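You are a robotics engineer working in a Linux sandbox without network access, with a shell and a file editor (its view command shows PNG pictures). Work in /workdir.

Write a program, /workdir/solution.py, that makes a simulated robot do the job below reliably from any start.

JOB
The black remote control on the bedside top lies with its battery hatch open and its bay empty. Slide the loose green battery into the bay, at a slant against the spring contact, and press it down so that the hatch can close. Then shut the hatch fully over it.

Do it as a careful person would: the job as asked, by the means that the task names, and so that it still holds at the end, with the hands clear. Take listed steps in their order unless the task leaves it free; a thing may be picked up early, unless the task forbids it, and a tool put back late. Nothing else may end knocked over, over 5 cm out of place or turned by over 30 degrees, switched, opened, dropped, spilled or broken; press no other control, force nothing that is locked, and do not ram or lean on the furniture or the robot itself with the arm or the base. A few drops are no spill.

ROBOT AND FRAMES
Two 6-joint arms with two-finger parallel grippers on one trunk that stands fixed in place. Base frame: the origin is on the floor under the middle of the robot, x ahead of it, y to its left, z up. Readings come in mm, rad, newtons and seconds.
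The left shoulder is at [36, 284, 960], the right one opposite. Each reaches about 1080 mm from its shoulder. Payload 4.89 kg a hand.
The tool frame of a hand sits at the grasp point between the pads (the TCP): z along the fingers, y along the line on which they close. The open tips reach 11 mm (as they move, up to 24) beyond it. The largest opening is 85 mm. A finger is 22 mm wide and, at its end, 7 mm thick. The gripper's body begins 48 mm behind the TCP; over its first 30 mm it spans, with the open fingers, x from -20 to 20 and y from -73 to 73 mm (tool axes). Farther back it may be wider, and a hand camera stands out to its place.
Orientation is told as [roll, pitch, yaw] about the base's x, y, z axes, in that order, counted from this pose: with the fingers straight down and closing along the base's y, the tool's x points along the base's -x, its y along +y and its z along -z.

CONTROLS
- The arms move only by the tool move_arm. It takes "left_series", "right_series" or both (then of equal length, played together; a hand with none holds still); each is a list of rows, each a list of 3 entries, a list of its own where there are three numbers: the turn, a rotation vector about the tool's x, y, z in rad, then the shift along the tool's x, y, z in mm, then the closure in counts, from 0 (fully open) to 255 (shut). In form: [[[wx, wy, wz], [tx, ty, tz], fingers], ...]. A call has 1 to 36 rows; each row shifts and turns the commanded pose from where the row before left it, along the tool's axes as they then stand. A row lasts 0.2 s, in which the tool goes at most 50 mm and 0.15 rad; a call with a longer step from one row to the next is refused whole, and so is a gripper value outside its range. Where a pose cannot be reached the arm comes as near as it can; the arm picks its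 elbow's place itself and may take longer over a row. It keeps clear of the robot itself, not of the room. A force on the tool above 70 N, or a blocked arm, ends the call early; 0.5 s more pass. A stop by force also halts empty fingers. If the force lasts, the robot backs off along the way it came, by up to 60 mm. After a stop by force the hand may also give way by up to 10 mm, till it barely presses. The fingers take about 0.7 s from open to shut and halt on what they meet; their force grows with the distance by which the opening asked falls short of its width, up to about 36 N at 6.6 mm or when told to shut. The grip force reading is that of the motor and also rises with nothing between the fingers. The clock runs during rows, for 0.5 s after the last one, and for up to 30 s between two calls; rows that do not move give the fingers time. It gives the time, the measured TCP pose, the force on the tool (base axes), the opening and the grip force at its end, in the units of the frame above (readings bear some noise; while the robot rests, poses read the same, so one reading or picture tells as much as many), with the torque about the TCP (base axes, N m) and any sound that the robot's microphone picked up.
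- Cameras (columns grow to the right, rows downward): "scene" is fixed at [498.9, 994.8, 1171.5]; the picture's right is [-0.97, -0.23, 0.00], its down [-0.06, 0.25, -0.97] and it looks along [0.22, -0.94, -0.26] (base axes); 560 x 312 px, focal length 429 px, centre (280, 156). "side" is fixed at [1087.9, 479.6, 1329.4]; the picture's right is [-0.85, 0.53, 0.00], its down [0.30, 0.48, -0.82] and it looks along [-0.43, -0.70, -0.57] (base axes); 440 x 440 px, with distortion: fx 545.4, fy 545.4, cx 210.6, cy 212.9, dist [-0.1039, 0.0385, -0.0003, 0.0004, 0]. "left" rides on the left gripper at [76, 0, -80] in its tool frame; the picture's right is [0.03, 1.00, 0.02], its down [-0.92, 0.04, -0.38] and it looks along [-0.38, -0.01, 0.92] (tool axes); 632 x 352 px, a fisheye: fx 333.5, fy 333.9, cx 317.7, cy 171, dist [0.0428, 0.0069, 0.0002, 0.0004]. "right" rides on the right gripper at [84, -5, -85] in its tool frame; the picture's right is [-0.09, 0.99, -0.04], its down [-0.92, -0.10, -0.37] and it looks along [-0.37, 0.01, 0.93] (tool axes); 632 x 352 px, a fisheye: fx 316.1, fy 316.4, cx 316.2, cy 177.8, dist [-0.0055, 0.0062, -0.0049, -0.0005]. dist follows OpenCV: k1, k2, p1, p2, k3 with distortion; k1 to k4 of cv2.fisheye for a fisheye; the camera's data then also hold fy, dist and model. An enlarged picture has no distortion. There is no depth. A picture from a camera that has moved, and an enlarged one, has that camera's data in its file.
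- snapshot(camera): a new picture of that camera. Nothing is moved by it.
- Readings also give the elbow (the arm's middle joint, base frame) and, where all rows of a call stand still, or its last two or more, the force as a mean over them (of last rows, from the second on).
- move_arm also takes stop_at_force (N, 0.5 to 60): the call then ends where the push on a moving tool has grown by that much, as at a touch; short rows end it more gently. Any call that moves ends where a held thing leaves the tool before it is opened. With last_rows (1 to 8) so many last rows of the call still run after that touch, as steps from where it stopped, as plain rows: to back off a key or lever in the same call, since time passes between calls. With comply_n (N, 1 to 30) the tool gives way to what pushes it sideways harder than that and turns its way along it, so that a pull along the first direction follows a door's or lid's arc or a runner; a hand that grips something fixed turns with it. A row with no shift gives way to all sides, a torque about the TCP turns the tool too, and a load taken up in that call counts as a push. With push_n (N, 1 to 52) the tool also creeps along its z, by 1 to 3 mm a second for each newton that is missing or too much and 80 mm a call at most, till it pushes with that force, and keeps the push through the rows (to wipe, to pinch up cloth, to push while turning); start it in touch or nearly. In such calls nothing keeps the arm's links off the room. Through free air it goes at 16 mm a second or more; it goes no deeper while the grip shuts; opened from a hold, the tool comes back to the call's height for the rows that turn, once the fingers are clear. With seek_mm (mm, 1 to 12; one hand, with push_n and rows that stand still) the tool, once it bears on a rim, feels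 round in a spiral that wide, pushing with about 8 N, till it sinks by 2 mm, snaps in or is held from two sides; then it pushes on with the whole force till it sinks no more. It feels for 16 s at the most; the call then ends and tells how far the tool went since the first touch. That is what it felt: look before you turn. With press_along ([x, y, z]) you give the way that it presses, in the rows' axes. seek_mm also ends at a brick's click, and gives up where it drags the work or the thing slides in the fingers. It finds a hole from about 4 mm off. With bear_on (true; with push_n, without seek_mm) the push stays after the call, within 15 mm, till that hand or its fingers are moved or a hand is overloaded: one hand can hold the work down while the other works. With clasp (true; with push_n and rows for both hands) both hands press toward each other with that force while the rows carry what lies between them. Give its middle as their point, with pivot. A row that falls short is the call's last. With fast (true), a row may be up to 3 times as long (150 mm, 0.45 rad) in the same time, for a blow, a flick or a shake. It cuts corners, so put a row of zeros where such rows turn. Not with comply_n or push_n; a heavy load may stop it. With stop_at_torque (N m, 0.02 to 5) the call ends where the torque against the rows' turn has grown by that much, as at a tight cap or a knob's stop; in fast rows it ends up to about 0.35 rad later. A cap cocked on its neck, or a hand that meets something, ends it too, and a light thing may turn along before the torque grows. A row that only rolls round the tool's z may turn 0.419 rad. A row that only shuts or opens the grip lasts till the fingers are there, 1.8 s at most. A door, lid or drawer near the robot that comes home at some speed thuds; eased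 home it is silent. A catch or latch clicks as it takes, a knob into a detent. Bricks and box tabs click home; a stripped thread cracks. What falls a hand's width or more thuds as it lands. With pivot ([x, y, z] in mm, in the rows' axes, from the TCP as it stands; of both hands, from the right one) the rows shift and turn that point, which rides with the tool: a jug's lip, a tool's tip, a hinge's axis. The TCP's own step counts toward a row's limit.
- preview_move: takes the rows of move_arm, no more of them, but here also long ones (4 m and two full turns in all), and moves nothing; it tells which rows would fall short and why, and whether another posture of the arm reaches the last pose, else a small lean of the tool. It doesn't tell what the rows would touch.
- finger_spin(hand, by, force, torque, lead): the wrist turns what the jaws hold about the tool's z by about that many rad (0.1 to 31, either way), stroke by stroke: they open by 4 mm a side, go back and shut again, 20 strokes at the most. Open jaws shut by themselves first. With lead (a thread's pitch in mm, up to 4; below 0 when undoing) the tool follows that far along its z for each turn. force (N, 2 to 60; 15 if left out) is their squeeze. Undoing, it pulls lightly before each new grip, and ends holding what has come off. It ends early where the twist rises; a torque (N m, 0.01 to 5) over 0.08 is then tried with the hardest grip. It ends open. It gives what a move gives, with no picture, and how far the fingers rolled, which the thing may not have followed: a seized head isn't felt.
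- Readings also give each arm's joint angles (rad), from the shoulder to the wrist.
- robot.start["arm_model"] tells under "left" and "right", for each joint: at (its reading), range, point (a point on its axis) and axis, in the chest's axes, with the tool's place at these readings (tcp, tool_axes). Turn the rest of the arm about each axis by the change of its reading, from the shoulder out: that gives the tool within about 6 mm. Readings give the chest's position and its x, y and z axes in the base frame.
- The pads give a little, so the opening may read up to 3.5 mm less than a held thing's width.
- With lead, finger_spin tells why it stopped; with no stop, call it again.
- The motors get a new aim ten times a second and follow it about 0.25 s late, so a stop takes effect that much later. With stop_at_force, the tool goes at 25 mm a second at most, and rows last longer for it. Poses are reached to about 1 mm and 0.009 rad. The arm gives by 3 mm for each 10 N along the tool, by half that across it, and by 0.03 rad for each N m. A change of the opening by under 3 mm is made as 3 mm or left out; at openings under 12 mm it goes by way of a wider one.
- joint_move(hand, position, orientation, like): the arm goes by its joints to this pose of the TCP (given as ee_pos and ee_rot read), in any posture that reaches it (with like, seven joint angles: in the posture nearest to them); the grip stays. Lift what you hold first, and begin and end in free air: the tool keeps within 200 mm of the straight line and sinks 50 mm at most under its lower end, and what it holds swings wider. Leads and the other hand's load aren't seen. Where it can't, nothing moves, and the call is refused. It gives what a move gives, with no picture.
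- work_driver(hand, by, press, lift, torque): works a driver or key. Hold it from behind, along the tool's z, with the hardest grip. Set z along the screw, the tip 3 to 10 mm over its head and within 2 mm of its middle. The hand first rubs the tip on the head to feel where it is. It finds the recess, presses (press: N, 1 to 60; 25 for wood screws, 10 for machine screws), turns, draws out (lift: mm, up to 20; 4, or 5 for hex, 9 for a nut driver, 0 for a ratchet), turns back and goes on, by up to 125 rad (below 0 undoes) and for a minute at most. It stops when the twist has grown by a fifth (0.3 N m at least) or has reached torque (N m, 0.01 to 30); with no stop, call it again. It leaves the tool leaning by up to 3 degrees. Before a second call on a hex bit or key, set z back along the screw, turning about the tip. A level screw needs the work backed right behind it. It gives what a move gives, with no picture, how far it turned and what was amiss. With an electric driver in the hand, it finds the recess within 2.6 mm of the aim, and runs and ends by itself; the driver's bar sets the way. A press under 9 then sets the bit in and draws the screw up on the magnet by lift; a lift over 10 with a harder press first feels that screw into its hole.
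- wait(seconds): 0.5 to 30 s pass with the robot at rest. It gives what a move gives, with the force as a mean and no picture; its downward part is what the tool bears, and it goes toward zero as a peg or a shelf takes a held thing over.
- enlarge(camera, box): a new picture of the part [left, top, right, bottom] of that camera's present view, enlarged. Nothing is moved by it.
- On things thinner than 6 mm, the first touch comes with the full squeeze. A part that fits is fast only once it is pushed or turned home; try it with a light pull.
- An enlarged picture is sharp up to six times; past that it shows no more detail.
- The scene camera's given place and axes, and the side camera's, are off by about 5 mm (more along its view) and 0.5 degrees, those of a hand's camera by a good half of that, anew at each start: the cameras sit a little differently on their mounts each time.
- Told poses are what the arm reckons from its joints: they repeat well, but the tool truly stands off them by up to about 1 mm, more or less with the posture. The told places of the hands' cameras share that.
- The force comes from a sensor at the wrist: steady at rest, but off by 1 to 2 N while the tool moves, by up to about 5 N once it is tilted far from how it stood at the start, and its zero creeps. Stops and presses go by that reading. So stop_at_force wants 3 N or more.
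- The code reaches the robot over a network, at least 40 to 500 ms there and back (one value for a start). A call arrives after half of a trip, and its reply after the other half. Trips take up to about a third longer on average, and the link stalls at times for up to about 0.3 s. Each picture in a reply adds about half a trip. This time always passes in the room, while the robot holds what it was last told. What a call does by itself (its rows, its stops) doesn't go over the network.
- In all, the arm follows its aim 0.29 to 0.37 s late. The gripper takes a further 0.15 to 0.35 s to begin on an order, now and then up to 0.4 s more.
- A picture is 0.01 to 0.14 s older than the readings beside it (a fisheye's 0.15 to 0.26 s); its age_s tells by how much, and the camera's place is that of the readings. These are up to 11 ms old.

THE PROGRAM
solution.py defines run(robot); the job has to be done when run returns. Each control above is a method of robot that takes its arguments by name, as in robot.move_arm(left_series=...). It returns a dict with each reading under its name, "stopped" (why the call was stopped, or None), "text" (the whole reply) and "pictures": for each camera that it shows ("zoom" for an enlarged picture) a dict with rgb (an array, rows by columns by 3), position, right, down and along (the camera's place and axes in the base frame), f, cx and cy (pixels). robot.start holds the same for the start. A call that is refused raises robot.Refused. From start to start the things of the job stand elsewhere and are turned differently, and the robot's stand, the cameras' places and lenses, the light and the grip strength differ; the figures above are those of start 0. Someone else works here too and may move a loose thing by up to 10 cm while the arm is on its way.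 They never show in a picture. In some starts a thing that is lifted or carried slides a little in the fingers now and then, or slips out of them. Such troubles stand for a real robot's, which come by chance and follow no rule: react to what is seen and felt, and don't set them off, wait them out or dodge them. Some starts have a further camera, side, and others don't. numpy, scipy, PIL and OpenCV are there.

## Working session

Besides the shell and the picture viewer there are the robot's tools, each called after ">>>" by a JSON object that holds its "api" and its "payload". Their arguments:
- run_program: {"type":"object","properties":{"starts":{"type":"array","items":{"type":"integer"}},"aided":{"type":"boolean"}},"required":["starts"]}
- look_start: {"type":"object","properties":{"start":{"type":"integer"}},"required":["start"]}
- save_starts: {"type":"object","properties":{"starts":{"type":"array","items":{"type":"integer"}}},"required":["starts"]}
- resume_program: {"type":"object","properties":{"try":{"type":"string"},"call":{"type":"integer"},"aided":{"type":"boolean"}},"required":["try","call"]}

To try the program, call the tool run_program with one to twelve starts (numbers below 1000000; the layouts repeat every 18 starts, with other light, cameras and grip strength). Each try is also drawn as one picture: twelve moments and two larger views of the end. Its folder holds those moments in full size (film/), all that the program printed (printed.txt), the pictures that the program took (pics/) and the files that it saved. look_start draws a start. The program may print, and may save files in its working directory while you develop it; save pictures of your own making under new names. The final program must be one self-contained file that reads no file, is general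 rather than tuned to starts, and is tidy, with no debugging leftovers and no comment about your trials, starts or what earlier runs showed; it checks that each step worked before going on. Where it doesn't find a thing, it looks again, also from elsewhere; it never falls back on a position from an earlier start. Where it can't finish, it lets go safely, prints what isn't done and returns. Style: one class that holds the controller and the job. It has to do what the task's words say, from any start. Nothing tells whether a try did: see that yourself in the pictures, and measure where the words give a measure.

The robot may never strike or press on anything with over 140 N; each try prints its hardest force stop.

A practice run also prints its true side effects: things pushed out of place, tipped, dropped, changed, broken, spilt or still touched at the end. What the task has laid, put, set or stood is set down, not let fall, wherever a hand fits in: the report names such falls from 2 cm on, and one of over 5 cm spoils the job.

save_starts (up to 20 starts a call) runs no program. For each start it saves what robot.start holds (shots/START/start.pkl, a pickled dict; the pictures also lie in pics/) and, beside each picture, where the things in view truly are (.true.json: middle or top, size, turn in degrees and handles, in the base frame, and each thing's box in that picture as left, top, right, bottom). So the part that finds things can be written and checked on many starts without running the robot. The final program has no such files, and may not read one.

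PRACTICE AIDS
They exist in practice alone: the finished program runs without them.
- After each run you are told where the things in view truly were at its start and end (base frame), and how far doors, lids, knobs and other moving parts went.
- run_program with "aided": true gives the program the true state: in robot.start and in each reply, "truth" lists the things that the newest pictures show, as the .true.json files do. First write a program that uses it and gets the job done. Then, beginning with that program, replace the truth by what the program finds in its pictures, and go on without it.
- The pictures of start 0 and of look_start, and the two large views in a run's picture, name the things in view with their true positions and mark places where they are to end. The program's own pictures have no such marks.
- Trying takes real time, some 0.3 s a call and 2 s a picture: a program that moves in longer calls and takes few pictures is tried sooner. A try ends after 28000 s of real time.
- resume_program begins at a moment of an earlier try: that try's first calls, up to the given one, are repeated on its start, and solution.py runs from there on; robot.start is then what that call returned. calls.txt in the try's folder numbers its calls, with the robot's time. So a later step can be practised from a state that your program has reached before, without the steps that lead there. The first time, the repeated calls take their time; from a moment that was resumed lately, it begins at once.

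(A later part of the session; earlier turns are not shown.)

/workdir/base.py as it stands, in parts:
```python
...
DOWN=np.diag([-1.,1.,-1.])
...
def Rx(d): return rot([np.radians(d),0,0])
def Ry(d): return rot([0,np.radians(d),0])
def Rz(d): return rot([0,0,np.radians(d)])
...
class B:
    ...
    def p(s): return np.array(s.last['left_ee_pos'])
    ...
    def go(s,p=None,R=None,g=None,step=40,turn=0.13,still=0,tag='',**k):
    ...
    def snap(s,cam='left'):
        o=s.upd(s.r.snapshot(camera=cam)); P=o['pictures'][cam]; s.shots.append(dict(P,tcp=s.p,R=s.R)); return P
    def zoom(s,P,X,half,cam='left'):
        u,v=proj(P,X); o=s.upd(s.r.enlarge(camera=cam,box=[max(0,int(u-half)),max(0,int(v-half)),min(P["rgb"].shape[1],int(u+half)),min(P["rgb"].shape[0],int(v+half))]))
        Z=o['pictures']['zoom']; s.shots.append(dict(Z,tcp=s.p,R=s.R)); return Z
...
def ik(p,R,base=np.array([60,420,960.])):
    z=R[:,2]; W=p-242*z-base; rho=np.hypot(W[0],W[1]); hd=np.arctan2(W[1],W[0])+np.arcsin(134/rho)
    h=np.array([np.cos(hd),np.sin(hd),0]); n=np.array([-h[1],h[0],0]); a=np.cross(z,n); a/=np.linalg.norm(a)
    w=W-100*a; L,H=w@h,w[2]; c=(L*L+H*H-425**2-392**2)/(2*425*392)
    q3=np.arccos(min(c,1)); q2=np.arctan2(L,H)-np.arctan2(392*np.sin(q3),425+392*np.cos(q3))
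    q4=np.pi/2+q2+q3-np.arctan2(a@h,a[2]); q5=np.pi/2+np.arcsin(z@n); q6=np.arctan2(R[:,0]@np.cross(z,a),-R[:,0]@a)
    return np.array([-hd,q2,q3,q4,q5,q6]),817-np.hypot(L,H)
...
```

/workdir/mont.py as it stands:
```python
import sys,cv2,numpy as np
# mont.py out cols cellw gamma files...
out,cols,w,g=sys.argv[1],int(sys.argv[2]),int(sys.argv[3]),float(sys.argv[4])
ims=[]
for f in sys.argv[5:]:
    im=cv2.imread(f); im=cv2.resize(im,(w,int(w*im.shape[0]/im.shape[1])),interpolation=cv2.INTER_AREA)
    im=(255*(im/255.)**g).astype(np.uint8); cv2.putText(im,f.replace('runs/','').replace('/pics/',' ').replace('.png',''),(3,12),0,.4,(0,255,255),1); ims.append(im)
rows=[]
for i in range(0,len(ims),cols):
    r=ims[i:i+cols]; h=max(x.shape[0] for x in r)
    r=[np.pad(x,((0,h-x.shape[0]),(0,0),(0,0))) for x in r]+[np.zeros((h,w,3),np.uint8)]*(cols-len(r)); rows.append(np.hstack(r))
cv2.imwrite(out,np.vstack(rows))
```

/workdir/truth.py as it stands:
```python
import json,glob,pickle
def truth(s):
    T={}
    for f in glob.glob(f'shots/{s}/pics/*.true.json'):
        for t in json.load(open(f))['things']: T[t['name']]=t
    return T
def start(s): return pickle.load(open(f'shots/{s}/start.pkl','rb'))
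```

>>> {"api": "resume_program", "payload": {"try": "008_start1", "call": 54, "aided": true}}

```text
start 1: the program ran to its end; ended at 116 s after 43 calls; force stops 0; side effects: none; picture: runs/009_start1/film.png
truly, at the start (base frame, mm): rechargeable battery middle [720.0, 184.0, 701.0], turned 115.0 degrees; remote control battery bay top [811.0, 61.0, 697.0], turned -9.0 degrees; remote control battery hatch middle [817.0, 103.0, 752.0], turned to 110.0 degrees (shut 0.0, open 110.0); narrow wardrobe door middle [699.0, -410.0, 1172.0], turned to 0.0 degrees (shut 0.0, open 88.0); remote control power key middle [823.0, 141.0, 719.0], slid to -0.0 (shut 0.0, open 2.0); remote control minus key middle [807.0, 116.0, 719.0], slid to -0.0 (shut 0.0, open 2.0); remote control middle [818.0, 108.0, 705.0], turned -9.0 degrees; remote control plus key middle [831.0, 112.0, 719.0], slid to -0.0 (shut 0.0, open 2.0); remote control spring contact middle [815.0, 88.0, 706.0], slid to -0.0 (shut 0.0, open 3.0)
truly, at the end (base frame, mm): rechargeable battery middle [817.0, 68.0, 704.0], turned -8.0 degrees; remote control battery bay top [816.0, 68.0, 697.0], turned -8.0 degrees; remote control battery hatch middle [815.0, 61.0, 719.0], turned to 3.2 degrees (shut 0.0, open 110.0); remote control plus key middle [835.0, 119.0, 719.0], slid to -0.0 (shut 0.0, open 2.0); remote control minus key middle [812.0, 123.0, 719.0], slid to -0.0 (shut 0.0, open 2.0); remote control middle [823.0, 115.0, 705.0], turned -8.0 degrees; remote control power key middle [828.0, 148.0, 719.0], slid to -0.0 (shut 0.0, open 2.0); toilet roll middle [996.0, 51.0, 743.0], turned 112.0 degrees; right bedside drawer middle [822.0, 42.0, 580.0], slid to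 0.0 (shut 0.0, open 299.0); narrow wardrobe door middle [699.0, -410.0, 1172.0], turned to 0.0 degrees (shut 0.0, open 88.0)
truly, parts that move: remote control battery hatch turns from 0 (shut) to 110 (open) degrees: 110 at the start, 2.2 to 110 on the way, 3.2 at the end; narrow wardrobe door turns from 0 (shut) to 88 (open) degrees: 0 at the start, 0 to 0 on the way, 0 at the end; remote control power key slides from 0 (shut) to 2 (open) mm: -0 at the start, -0 to -0 on the way, -0 at the end; remote control minus key slides from 0 (shut) to 2 (open) mm: -0 at the start, -0 to -0 on the way, -0 at the end; remote control plus key slides from 0 (shut) to 2 (open) mm: -0 at the start, -0 to -0 on the way, -0 at the end; remote control spring contact slides from 0 (shut) to 3 (open) mm: -0 at the start, -0 to 1.6 on the way, 1.1 at the end; right bedside drawer slides from 0 (shut) to 299 (open) mm: 0 at the start, 0 to 0 on the way, 0 at the end; right bedside door turns from 0 (shut) to 88 (open) degrees: 0 at the start, 0 to 0 on the way, 0 at the end
20 tip [  0.34 -12.05  20.1 ] F [ 0.14 -0.89  0.7 ] bat [ 0.99  0.15 12.3 ] 4 h 110.0 bay [0. 0. 0.]
17 tip [  0.25 -12.17  17.1 ] F [ 0.29 -0.56  0.6 ] bat [ 0.99  0.15 10.3 ] 0 h 110.0 bay [0. 0. 0.]
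14 tip [  0.47 -12.24  16.9 ] F [-1.32  0.    5.7 ] bat [ 0.99  0.15 10.3 ] 0 h 110.0 bay [0. 0. 0.]
up tip [ -9.87 -29.66  59.66] F [-0.46 -0.27 -0.6 ] bat [ 0.99  0.15 10.3 ] 0 h 110.0 bay [0. 0. 0.]
65 tip [ 0.85 64.93 78.36] F [-0.63 -0.5   0.2 ] bat [ 0.99  0.15 10.3 ] 0 h 106.7 bay [0. 0. 0.]
55 tip [ 0.15 54.91 78.26] F [-0.82  0.08 -0.1 ] bat [ 0.99  0.15 10.3 ] 0 h 98.7 bay [0. 0. 0.]
45 tip [ 0.34 45.13 78.46] F [-0.31  0.05  0.  ] bat [ 0.99  0.15 10.3 ] 0 h 91.1 bay [0. 0. 0.]
30 tip [ 0.21 29.43 77.96] F [-0.74  0.19  0.2 ] bat [ 0.99  0.15 10.3 ] 0 h 77.6 bay [0. 0. 0.]
70 tip [ 0.38 17.72 81.86] F [-0.52  0.12  0.2 ] bat [ 0.99  0.15 10.3 ] 0 h 69.0 bay [0. 0. 0.]
50 tip [ 0.49 -0.17 71.86] F [-0.49 -0.08  0.3 ] bat [ 0.99  0.15 10.3 ] 0 h 51.5 bay [0. 0. 0.]
30 tip [  0.12 -12.97  56.66] F [-0.74  0.19  0.5 ] bat [ 0.99  0.15 10.3 ] 0 h 31.6 bay [0. 0. 0.]
20 tip [ -0.21 -16.77  46.66] F [-0.79 -0.12  0.4 ] bat [ 0.99  0.15 10.3 ] 0 h 20.7 bay [0. 0. 0.]
10 tip [  0.49 -20.    37.26] F [-0.53 -0.49  0.5 ] bat [ 0.99  0.15 10.3 ] 0 h 10.5 bay [0. 0. 0.]
5 tip [  0.2  -20.75  32.06] F [-0.71 -0.01  0.9 ] bat [ 0.99  0.15 10.3 ] 0 h 4.9 bay [0. 0. 0.]
0 tip [  0.25 -20.95  29.67] F [-1.13  0.13  5.4 ] bat [ 0.99  0.15 10.3 ] 0 h 2.8 bay [0. 0. 0.]
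-5 tip [  0.56 -21.31  28.89] F [-2.38  0.34 12.1 ] bat [ 0.99  0.15 10.3 ] 0 h 2.2 bay [0.99 0.15 0.  ]
up tip [39.84  0.19 78.65] F [-0.86 -0.33  0.1 ] bat [ 0.99  0.15 10.3 ] 0 h 3.2 bay [3.8  1.59 0.  ]
```

```bash
cd /workdir; tail -1 runs/009_start1/calls.txt; cat > e8.py <<'E'
def run(robot):
    b=B(robot); b.g=255; b.snap()
    bay=np.array(b.T['battery bay']['top']); Rr=Rz(-8.3); o=bay-[0,0,3.3]
    def st(tag):
        P=b.snap(); ob=np.array(b.T['battery bay']['top'])-[0,0,3.3]
        print(tag,'tip',Rr.T@(b.p+24*b.R[:,2]-o),'F',Rr.T@b.F,'h',b.T['battery hatch']['now'],'bay',Rr.T@(ob-o)); return P
    def tip(q,R): return o+Rr@q-24*R[:,2]
    R=Rr@Ry(-20)@DOWN
    b.go(tip([8,-30,50],R),R); b.go(tip([8,-30,32],R),R,step=3)
    for z in (26,22,18,14,10):
        b.go(tip([8,-30,z],R),R,step=1,still=2); st(z)
    b.go(tip([8,-30,50],R),R); b.go(tip([0,0,60],R),R)
    P=st('up'); b.zoom(P,bay+[0,30,15],170)
E
cat base.py e8.py > solution.py
```

```text
97 116.2 s enlarge
```

>>> {"api": "resume_program", "payload": {"try": "009_start1", "call": 97, "aided": true}}

```text
start 1: the program ran to its end; ended at 135 s after 17 calls; force stops 0; side effects: none; picture: runs/010_start1/film.png
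truly, at the start (base frame, mm): rechargeable battery middle [720.0, 184.0, 701.0], turned 115.0 degrees; remote control battery bay top [811.0, 61.0, 697.0], turned -9.0 degrees; remote control battery hatch middle [817.0, 103.0, 752.0], turned to 110.0 degrees (shut 0.0, open 110.0); narrow wardrobe door middle [699.0, -410.0, 1172.0], turned to 0.0 degrees (shut 0.0, open 88.0); remote control power key middle [823.0, 141.0, 719.0], slid to -0.0 (shut 0.0, open 2.0); remote control minus key middle [807.0, 116.0, 719.0], slid to -0.0 (shut 0.0, open 2.0); remote control middle [818.0, 108.0, 705.0], turned -9.0 degrees; remote control plus key middle [831.0, 112.0, 719.0], slid to -0.0 (shut 0.0, open 2.0); remote control spring contact middle [815.0, 88.0, 706.0], slid to -0.0 (shut 0.0, open 3.0)
truly, at the end (base frame, mm): rechargeable battery middle [818.0, 68.0, 704.0], turned -7.0 degrees; remote control battery bay top [817.0, 69.0, 697.0], turned -8.0 degrees; remote control battery hatch middle [816.0, 61.0, 716.0], turned to -0.0 degrees (shut 0.0, open 110.0); remote control minus key middle [813.0, 123.0, 719.0], slid to -0.0 (shut 0.0, open 2.0); remote control plus key middle [836.0, 120.0, 719.0], slid to -0.0 (shut 0.0, open 2.0); remote control middle [823.0, 115.0, 705.0], turned -8.0 degrees; remote control power key middle [828.0, 149.0, 719.0], slid to -0.0 (shut 0.0, open 2.0); toilet roll middle [996.0, 51.0, 743.0], turned 112.0 degrees; right bedside drawer middle [822.0, 42.0, 580.0], slid to 0.0 (shut 0.0, open 299.0); narrow wardrobe door middle [699.0, -410.0, 1172.0], turned to 0.0 degrees (shut 0.0, open 88.0)
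truly, parts that move: remote control battery hatch turns from 0 (shut) to 110 (open) degrees: 110 at the start, -0 to 110 on the way, -0 at the end; narrow wardrobe door turns from 0 (shut) to 88 (open) degrees: 0 at the start, 0 to 0 on the way, 0 at the end; remote control power key slides from 0 (shut) to 2 (open) mm: -0 at the start, -0 to -0 on the way, -0 at the end; remote control minus key slides from 0 (shut) to 2 (open) mm: -0 at the start, -0 to -0 on the way, -0 at the end; remote control plus key slides from 0 (shut) to 2 (open) mm: -0 at the start, -0 to -0 on the way, -0 at the end; remote control spring contact slides from 0 (shut) to 3 (open) mm: -0 at the start, -0 to 1.6 on the way, 1.1 at the end; right bedside drawer slides from 0 (shut) to 299 (open) mm: 0 at the start, 0 to 0 on the way, 0 at the end; right bedside door turns from 0 (shut) to 88 (open) degrees: 0 at the start, 0 to 0 on the way, 0 at the end
26 tip [  8.24 -30.2   29.67] F [-1.74  0.15  7.3 ] h 2.5 bay [0. 0. 0.]
22 tip [  8.51 -30.37  28.99] F [-2.92  0.59 12.7 ] h 2.0 bay [0. 0. 0.]
['heard: click']
18 tip [  9.25 -30.68  26.72] F [-1.43  0.09 14.7 ] h -0.0 bay [0.99 0.14 0.  ]
14 tip [  9.47 -30.69  26.53] F [-3.6  -0.93 20.6 ] h -0.0 bay [0.99 0.14 0.  ]
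10 tip [ 10.01 -30.62  26.45] F [-4.55 -0.66 27.  ] h -0.0 bay [1.98 0.29 0.  ]
up tip [ 0.79 -0.06 60.76] F [-0.51  0.03 -0.1 ] h -0.0 bay [0.85 1.13 0.  ]
```

```bash
cd /workdir; python3 mont.py pics/m.png 4 470 0.6 runs/008_start1/pics/*zoom.png runs/009_start1/pics/*zoom.png runs/010_start1/pics/*zoom.png
```

```text
(no output)
```

View /workdir/pics/m.png

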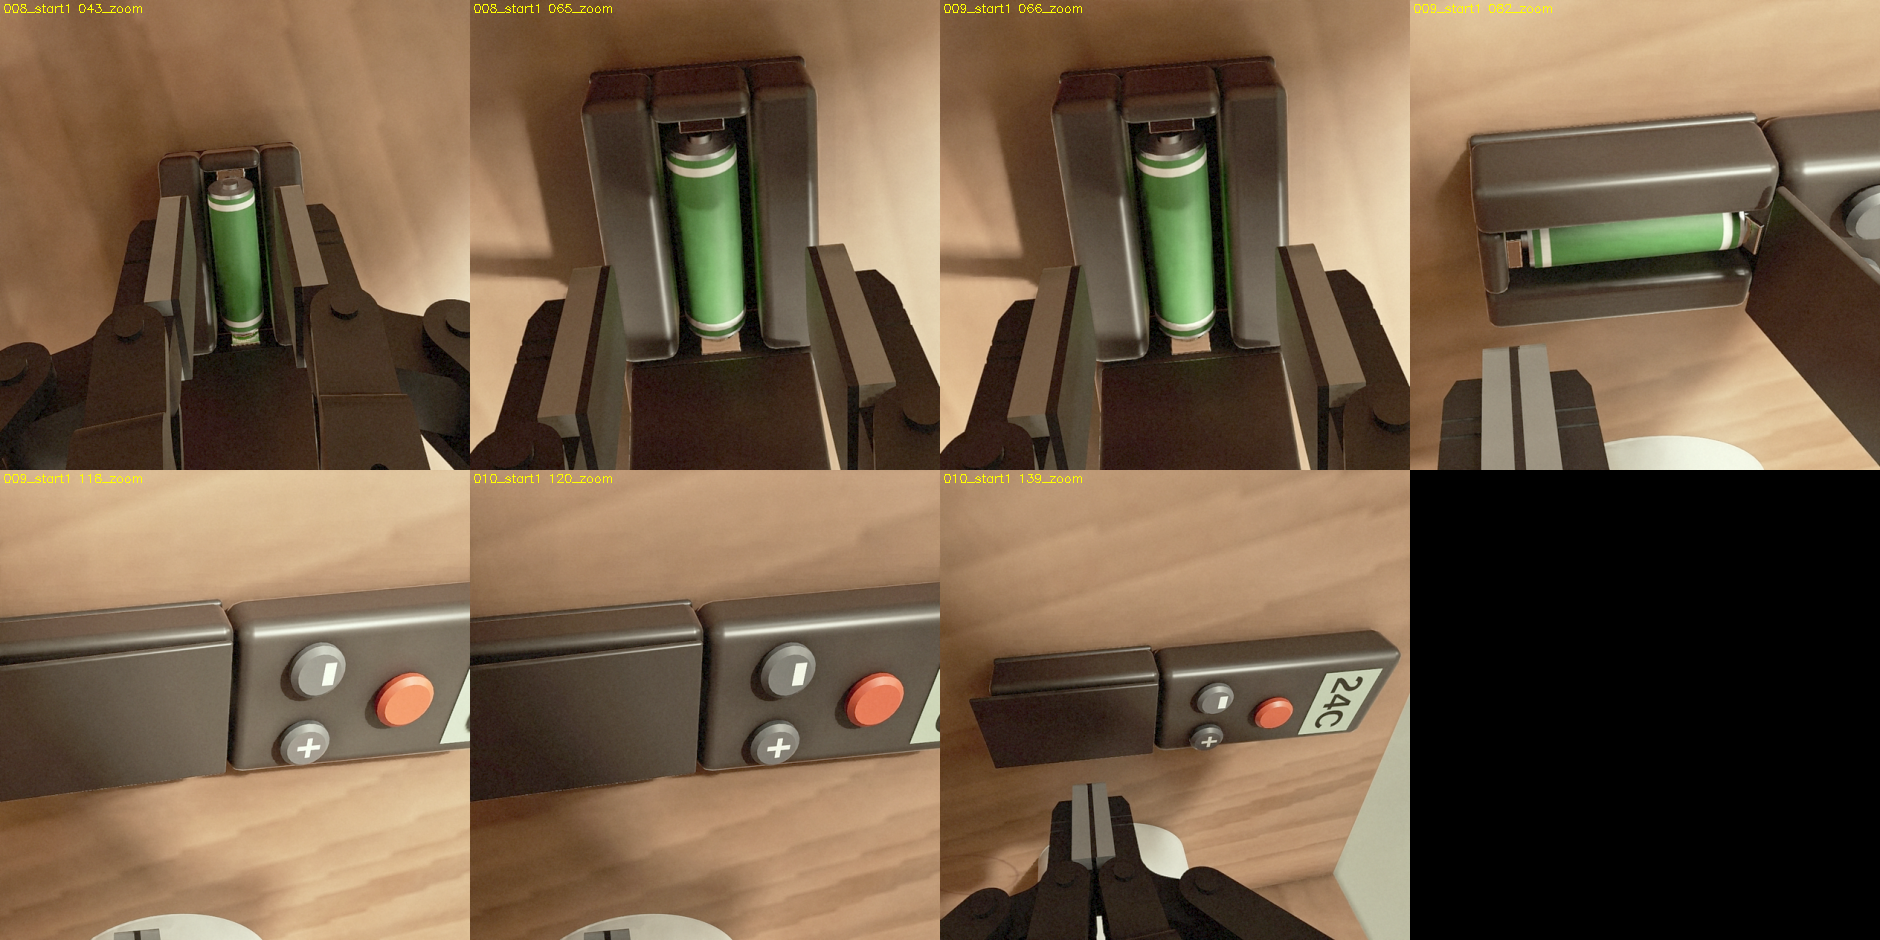

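```bash
cd /workdir
cat > geo.py <<'E'
from base import *
from truth import *
def ikv(p,R,base=np.array([60,420,960.]),sg=1):
    z=R[...,2]; W=p-242*z-base; rho=np.hypot(W[...,0],W[...,1]); hd=np.arctan2(W[...,1],W[...,0])+sg*np.arcsin(134/rho)
    h=np.stack([np.cos(hd),np.sin(hd),0*hd],-1); n=np.stack([-h[...,1],h[...,0],0*hd],-1); a=np.cross(z,n); a/=np.linalg.norm(a,axis=-1,keepdims=True)
    w=W-100*a; L,H=(w*h).sum(-1),w[...,2]; c=(L*L+H*H-425**2-392**2)/(2*425*392)
    q3=np.arccos(np.minimum(c,1)); q2=np.arctan2(L,H)-np.arctan2(392*np.sin(q3),425+392*np.cos(q3))
    q6=np.arctan2((R[...,0]*np.cross(z,a)).sum(-1),-(R[...,0]*a).sum(-1))
    W=W+base; P5=W-100*a; P4=P5+sg*127*n; E=base+425*(np.sin(q2)[...,None]*h+np.cos(q2)[...,None]*[0,0,1])
    pts=[W-15*z,W,W+35*z,W+70*z,W-50*a,P5,P5-15*a,P5+sg*45*n,P5+sg*90*n,P4,P4+sg*15*n]+[P4+(E-P4)*t for t in np.linspace(.1,1,10)]
    return 817-np.hypot(L,H),q6,np.stack(pts,-2)
def hand(w):
    s=[]
    for sy in (-1,1):
        for x in (-9,0,9):
            s+=[(x,sy*(w/2+4.5),22,2),(x,sy*(w/2+2),22,2)]
        for z in (11,0,-10): s+=[(x,sy*(w/2+6.5),z,7) for x in (-4,4)]
        s+=[(0,sy*(w/2+20),-24,14),(0,sy*(w/2+4),-32,19),(0,sy*(w/4+38),-45,15),(0,sy*50,-65,15),(0,sy*25,-55,20),(0,sy*25,-80,22)]
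    s+=[(0,0,-125,44),(0,0,-150,42),(-38,0,-98,23),(-38,0,-112,23),(86,0,-99,24),(55,0,-118,12)]
    return np.array(s,float)
def box(X,lo,hi):
    d=np.maximum(np.array(lo)-X,X-np.array(hi)); return np.linalg.norm(np.maximum(d,0),axis=-1)+np.minimum(d.max(-1),0)
def layout(s):
    T=truth(s); d=T['narrow wardrobe door']; pv=np.array(d['pivot']); v=np.array(d['centre'])-pv
    yaw=np.degrees(np.arctan2(v[0],-v[1]))-1.5; sc=np.hypot(*v[:2])/200
    b=T['remote control battery bay']; o=np.array(b['top'])-[0,0,3*sc]
    obs=[(t['centre'],t['size']) for n,t in T.items() if 'size' in t and 'remote' not in n and 'battery' not in n]
    return dict(pv=pv,Rf=Rz(yaw),sc=sc,o=o,Rr=Rz(b['yaw']),obs=obs,T=T)
def clear(L,p,R,w,right=False):
    m,q6,A=ikv(p,R,np.array([60,-420 if right else 420,960.]),-1 if right else 1); H=hand(w); X=np.concatenate([p[:,None]+np.einsum('nij,kj->nki',R,H[:,:3]),A],1); r=np.r_[H[:,3],np.full(A.shape[1],52)]
    sc=L['sc']; F=(X-L['pv'])@L['Rf']; th=L['o'][2]-L['pv'][2]; Q=(X-L['o'])@L['Rr']
    out=dict(reach=m,q6=175-np.degrees(abs(q6)))
    out['wall']=(box(F,[0,-900,0],[900,45*sc,2000])-r).min(1)
    out['shelf']=(box(F,[200*sc,0,1.55*th],[900,310*sc,1.58*th])-r).min(1)
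    out['rim']=(box(Q,np.array([-23,-35,0])*sc,np.array([23,124,20.7])*sc)-r).min(1)
    Hq=(Q-np.array([0,28.4,21.8])*sc)@Rx(-(L['T']['remote control battery hatch']['now']-90))
    out['hatch']=(box(Hq,np.array([-21,-1,0])*sc,np.array([21,1,70])*sc)-r).min(1)
    d=np.full(len(p),999.)
    for c,sz in L['obs']:
        e=np.stack([np.linalg.norm(X[...,:2]-c[:2],axis=-1)-max(sz[:2])/2,X[...,2]-c[2]-sz[2]/2],-1); d=np.minimum(d,(np.linalg.norm(np.maximum(e,0),axis=-1)+np.minimum(e.max(-1),0)-r).min(1))
    out['obs']=d
    return out
if __name__=='__main__':
  import itertools
  for s in range(18):
    L=layout(s); sc=L['sc']; C=list(itertools.product((25,30,35,40),range(-10,51,5),range(-30,21,5),(1,-1))); P=[];RR=[]
    for sl,rho,beta,fl in C:
        Rb=L['Rr']@Rx(-sl)@Ry(-rho); R=Rb@Rx(-beta)@Rz(90*fl)@DOWN
        low=L['o']+L['Rr']@[0,21*sc,(3+7*np.cos(np.radians(sl)))*sc+.5]
        tip=low+Rb@[0,-50.5*sc+4,-4+11*abs(np.sin(np.radians(beta)))]
        P.append(tip-24*R[:,2]);RR.append(R)
    P=np.array(P);RR=np.array(RR);C=np.array(C)
    for right in (False,True):
        c=clear(L,P,RR,20,right); c2=clear(L,P+L['Rr']@[0,-10,25],RR,20,right); c={k:np.minimum(c[k],c2[k]) for k in c}
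        sco=np.min([c['reach']/6,c['q6']/3,c['wall']/12,c['shelf']/10,c['rim']/1.5,c['hatch']/4,c['obs']/15],0)
        cost=-np.minimum(sco,1)*1000+abs(C[:,1])+abs(C[:,2])*.5+C[:,0]+(C[:,3]<0)*10
        i=np.argmin(cost)
        if not right or sco[i]>-.5: print(s,'R' if right else 'L',C[i],'%.1f'%sco[i],{k:int(v[i]) for k,v in c.items()},(sco>1).sum())
E
python3 geo.py
```

```text
0 L [40 30  0  1] 0.5 {'reach': 11, 'q6': 64, 'wall': 81, 'shelf': 110, 'rim': 4, 'hatch': 1, 'obs': 9} 0
1 L [25  0  0  1] 1.2 {'reach': 113, 'q6': 83, 'wall': 117, 'shelf': 35, 'rim': 1, 'hatch': 6, 'obs': 999} 516
1 R [30 15 -5  1] 2.1 {'reach': 22, 'q6': 120, 'wall': 32, 'shelf': 85, 'rim': 3, 'hatch': 8, 'obs': 999} 162
2 L [30  5  0 -1] 1.3 {'reach': 17, 'q6': 98, 'wall': 15, 'shelf': 49, 'rim': 3, 'hatch': 15, 'obs': 999} 73
2 R [ 35  50 -15  -1] -0.2 {'reach': 106, 'q6': 91, 'wall': -2, 'shelf': 216, 'rim': 1, 'hatch': 30, 'obs': 999} 0
3 L [30  0  5  1] 1.1 {'reach': 6, 'q6': 63, 'wall': 139, 'shelf': 71, 'rim': 3, 'hatch': 6, 'obs': 999} 250
3 R [35 25 -5  1] 1.2 {'reach': 11, 'q6': 87, 'wall': 14, 'shelf': 129, 'rim': 2, 'hatch': 12, 'obs': 999} 16
4 L [30  5  0  1] 2.2 {'reach': 19, 'q6': 77, 'wall': 28, 'shelf': 67, 'rim': 3, 'hatch': 9, 'obs': 999} 183
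4 R [40 50  0  1] 0.1 {'reach': 56, 'q6': 85, 'wall': 0, 'shelf': 237, 'rim': 1, 'hatch': 0, 'obs': 999} 0
5 L [30  0  0  1] 1.4 {'reach': 95, 'q6': 87, 'wall': 26, 'shelf': 44, 'rim': 3, 'hatch': 5, 'obs': 169} 241
5 R [ 40  45 -10   1] 1.2 {'reach': 125, 'q6': 104, 'wall': 14, 'shelf': 227, 'rim': 2, 'hatch': 8, 'obs': 231} 17
6 L [40 20 -5  1] 0.9 {'reach': 5, 'q6': 76, 'wall': 57, 'shelf': 48, 'rim': 5, 'hatch': 5, 'obs': 16} 0
7 L [25  0 -5  1] 1.3 {'reach': 7, 'q6': 50, 'wall': 50, 'shelf': 21, 'rim': 2, 'hatch': 21, 'obs': 102} 284
7 R [40 15 -5  1] 0.4 {'reach': 56, 'q6': 84, 'wall': 5, 'shelf': 111, 'rim': 6, 'hatch': 4, 'obs': 103} 0
8 L [25  0  0  1] 1.0 {'reach': 49, 'q6': 64, 'wall': 107, 'shelf': 24, 'rim': 1, 'hatch': 8, 'obs': 999} 426
8 R [35 15  0  1] 1.7 {'reach': 18, 'q6': 102, 'wall': 20, 'shelf': 94, 'rim': 3, 'hatch': 7, 'obs': 999} 40
9 L [30  5  5  1] 1.2 {'reach': 104, 'q6': 82, 'wall': 112, 'shelf': 14, 'rim': 2, 'hatch': 4, 'obs': 55} 288
9 R [35 10  0  1] 1.2 {'reach': 74, 'q6': 130, 'wall': 19, 'shelf': 21, 'rim': 3, 'hatch': 4, 'obs': 64} 86
10 L [30 10  0  1] 1.4 {'reach': 8, 'q6': 78, 'wall': 132, 'shelf': 67, 'rim': 2, 'hatch': 5, 'obs': 72} 270
10 R [ 30  15 -10   1] 1.2 {'reach': 9, 'q6': 113, 'wall': 14, 'shelf': 73, 'rim': 4, 'hatch': 16, 'obs': 56} 128
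11 L [30  5  0  1] 1.2 {'reach': 15, 'q6': 78, 'wall': 19, 'shelf': 25, 'rim': 1, 'hatch': 11, 'obs': 999} 152
11 R [40 40  0  1] -0.0 {'reach': 102, 'q6': 104, 'wall': 4, 'shelf': 161, 'rim': 0, 'hatch': 0, 'obs': 999} 0
12 L [30  0  0  1] 2.2 {'reach': 110, 'q6': 59, 'wall': 111, 'shelf': 25, 'rim': 3, 'hatch': 12, 'obs': 999} 354
12 R [35 20  0  1] 1.2 {'reach': 20, 'q6': 92, 'wall': 25, 'shelf': 112, 'rim': 1, 'hatch': 5, 'obs': 999} 12
13 L [25  0  0  1] 1.1 {'reach': 48, 'q6': 60, 'wall': 84, 'shelf': 31, 'rim': 1, 'hatch': 8, 'obs': 999} 413
13 R [40 35 -5  1] 1.0 {'reach': 23, 'q6': 76, 'wall': 17, 'shelf': 172, 'rim': 4, 'hatch': 3, 'obs': 999} 0
14 L [25  0 -5  1] 1.4 {'reach': 83, 'q6': 63, 'wall': 98, 'shelf': 14, 'rim': 2, 'hatch': 18, 'obs': 999} 350
14 R [35 25 -5  1] 1.6 {'reach': 10, 'q6': 91, 'wall': 36, 'shelf': 135, 'rim': 2, 'hatch': 6, 'obs': 999} 24
15 L [35 15  0  1] 1.2 {'reach': 16, 'q6': 66, 'wall': 37, 'shelf': 30, 'rim': 2, 'hatch': 4, 'obs': 999} 102
15 R [40 40  0  1] -0.3 {'reach': 50, 'q6': 92, 'wall': -4, 'shelf': 144, 'rim': 0, 'hatch': 0, 'obs': 999} 0
16 L [ 25   5 -10   1] 1.3 {'reach': 54, 'q6': 77, 'wall': 54, 'shelf': 12, 'rim': 2, 'hatch': 25, 'obs': 999} 299
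16 R [ 35  25 -10   1] 2.2 {'reach': 15, 'q6': 111, 'wall': 26, 'shelf': 99, 'rim': 3, 'hatch': 13, 'obs': 999} 34
17 L [30 10  0  1] 1.4 {'reach': 14, 'q6': 68, 'wall': 39, 'shelf': 80, 'rim': 2, 'hatch': 8, 'obs': 999} 169
17 R [40 45  0  1] 0.4 {'reach': 102, 'q6': 85, 'wall': 6, 'shelf': 229, 'rim': 1, 'hatch': 1, 'obs': 999} 0
```

```bash
cd /workdir; cat > geo2.py <<'E'
from geo import *
import itertools
C=np.array(list(itertools.product((25,30,35,40),range(-10,51,5),range(-30,21,5),(1,))))
R0=[];P0=[]
for sl,rho,beta,fl in C:
    Rb=Rx(-sl)@Ry(-rho); R=Rb@Rx(-beta)@Rz(90*fl)@DOWN
    tip=np.array([0,21,3.5+7*np.cos(np.radians(sl))])+Rb@[0,-50.5+4,-4+11*abs(np.sin(np.radians(beta)))]
    R0.append(R);P0.append(tip)
R0=np.array(R0);P0=np.array(P0)
for s in (0,6,2):
  for dx,dy,da in [(0,0,0),(0,35,0),(-10,35,8),(-20,30,15),(-30,20,22),(0,35,22),(-35,0,0),(0,90,15)]:
    L=layout(s); sc=L['sc']; c=L['o']+L['Rr']@[dx,44*sc+dy,0]; L['Rr']=Rz(da)@L['Rr']; L['o']=c-L['Rr']@[0,44*sc,0]
    RR=L['Rr']@R0; P=L['o']+(P0*sc)@L['Rr'].T-24*RR[:,:,2]
    c=clear(L,P,RR,20); c2=clear(L,P+L['Rr']@[0,-10,25],RR,20); c={k:np.minimum(c[k],c2[k]) for k in c}
    sco=np.min([c['reach']/6,c['q6']/3,c['wall']/12,c['shelf']/10,c['rim']/1.5,c['hatch']/4,c['obs']/20],0)
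    cost=-np.minimum(sco,1)*1000+abs(C[:,1])+abs(C[:,2])*.5+C[:,0]
    i=np.argmin(cost); print(s,(dx,dy,da),C[i],'%.1f'%sco[i],{k:int(v[i]) for k,v in c.items()},(sco>1).sum())
E
python3 geo2.py
```

```text
0 (0, 0, 0) [40 30  0  1] 0.4 {'reach': 10, 'q6': 64, 'wall': 81, 'shelf': 110, 'rim': 4, 'hatch': 1, 'obs': 9} 0
0 (0, 35, 0) [40 30 -5  1] 1.3 {'reach': 16, 'q6': 67, 'wall': 105, 'shelf': 95, 'rim': 5, 'hatch': 8, 'obs': 25} 1
0 (-10, 35, 8) [35 25  0  1] 1.1 {'reach': 14, 'q6': 63, 'wall': 98, 'shelf': 92, 'rim': 2, 'hatch': 9, 'obs': 22} 2
0 (-20, 30, 15) [40 20 -5  1] 1.1 {'reach': 12, 'q6': 57, 'wall': 94, 'shelf': 80, 'rim': 7, 'hatch': 7, 'obs': 21} 1
0 (-30, 20, 22) [40 15 -5  1] 0.8 {'reach': 8, 'q6': 52, 'wall': 85, 'shelf': 75, 'rim': 8, 'hatch': 7, 'obs': 16} 0
0 (0, 35, 22) [40 25 -5  1] 0.6 {'reach': 3, 'q6': 47, 'wall': 86, 'shelf': 92, 'rim': 6, 'hatch': 7, 'obs': 14} 0
0 (-35, 0, 0) [40 15  0  1] 0.1 {'reach': 1, 'q6': 77, 'wall': 90, 'shelf': 77, 'rim': 6, 'hatch': 1, 'obs': 2} 0
0 (0, 90, 15) [35 25  0  1] 1.5 {'reach': 9, 'q6': 59, 'wall': 141, 'shelf': 90, 'rim': 2, 'hatch': 9, 'obs': 62} 16
6 (0, 0, 0) [40 20 -5  1] 0.8 {'reach': 5, 'q6': 76, 'wall': 57, 'shelf': 48, 'rim': 5, 'hatch': 5, 'obs': 16} 0
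6 (0, 35, 0) [35 20  0  1] 1.0 {'reach': 6, 'q6': 80, 'wall': 89, 'shelf': 52, 'rim': 2, 'hatch': 5, 'obs': 35} 12
6 (-10, 35, 8) [35 15  0  1] 1.0 {'reach': 6, 'q6': 74, 'wall': 84, 'shelf': 45, 'rim': 2, 'hatch': 5, 'obs': 37} 10
6 (-20, 30, 15) [35 15  0  1] 1.2 {'reach': 20, 'q6': 66, 'wall': 78, 'shelf': 51, 'rim': 2, 'hatch': 5, 'obs': 24} 4
6 (-30, 20, 22) [40 10 -5  1] 0.9 {'reach': 19, 'q6': 59, 'wall': 72, 'shelf': 43, 'rim': 7, 'hatch': 5, 'obs': 17} 0
6 (0, 35, 22) [35 20  0  1] 1.3 {'reach': 16, 'q6': 55, 'wall': 71, 'shelf': 61, 'rim': 2, 'hatch': 5, 'obs': 35} 6
6 (-35, 0, 0) [40 10 -5  1] 0.3 {'reach': 3, 'q6': 85, 'wall': 64, 'shelf': 36, 'rim': 7, 'hatch': 5, 'obs': 5} 0
6 (0, 90, 15) [35 20  0  1] 1.3 {'reach': 16, 'q6': 66, 'wall': 128, 'shelf': 65, 'rim': 2, 'hatch': 5, 'obs': 76} 47
2 (0, 0, 0) [40 45  0  1] 0.8 {'reach': 116, 'q6': 46, 'wall': 9, 'shelf': 216, 'rim': 1, 'hatch': 5, 'obs': 999} 0
2 (0, 35, 0) [25  0 10  1] 1.0 {'reach': 12, 'q6': 77, 'wall': 36, 'shelf': 53, 'rim': 1, 'hatch': 6, 'obs': 999} 62
2 (-10, 35, 8) [25  0 10  1] 1.0 {'reach': 30, 'q6': 67, 'wall': 36, 'shelf': 58, 'rim': 1, 'hatch': 6, 'obs': 999} 55
2 (-20, 30, 15) [25  0 10  1] 1.0 {'reach': 45, 'q6': 58, 'wall': 33, 'shelf': 66, 'rim': 1, 'hatch': 6, 'obs': 999} 49
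2 (-30, 20, 22) [25  0 10  1] 1.0 {'reach': 58, 'q6': 49, 'wall': 26, 'shelf': 78, 'rim': 1, 'hatch': 6, 'obs': 999} 35
2 (0, 35, 22) [25  0 10  1] 1.0 {'reach': 33, 'q6': 51, 'wall': 37, 'shelf': 62, 'rim': 1, 'hatch': 6, 'obs': 999} 45
2 (-35, 0, 0) [40  0 -5  1] 1.0 {'reach': 37, 'q6': 74, 'wall': 12, 'shelf': 57, 'rim': 10, 'hatch': 7, 'obs': 999} 7
2 (0, 90, 15) [25  0 -5  1] 2.0 {'reach': 11, 'q6': 62, 'wall': 51, 'shelf': 22, 'rim': 2, 'hatch': 15, 'obs': 999} 172
```

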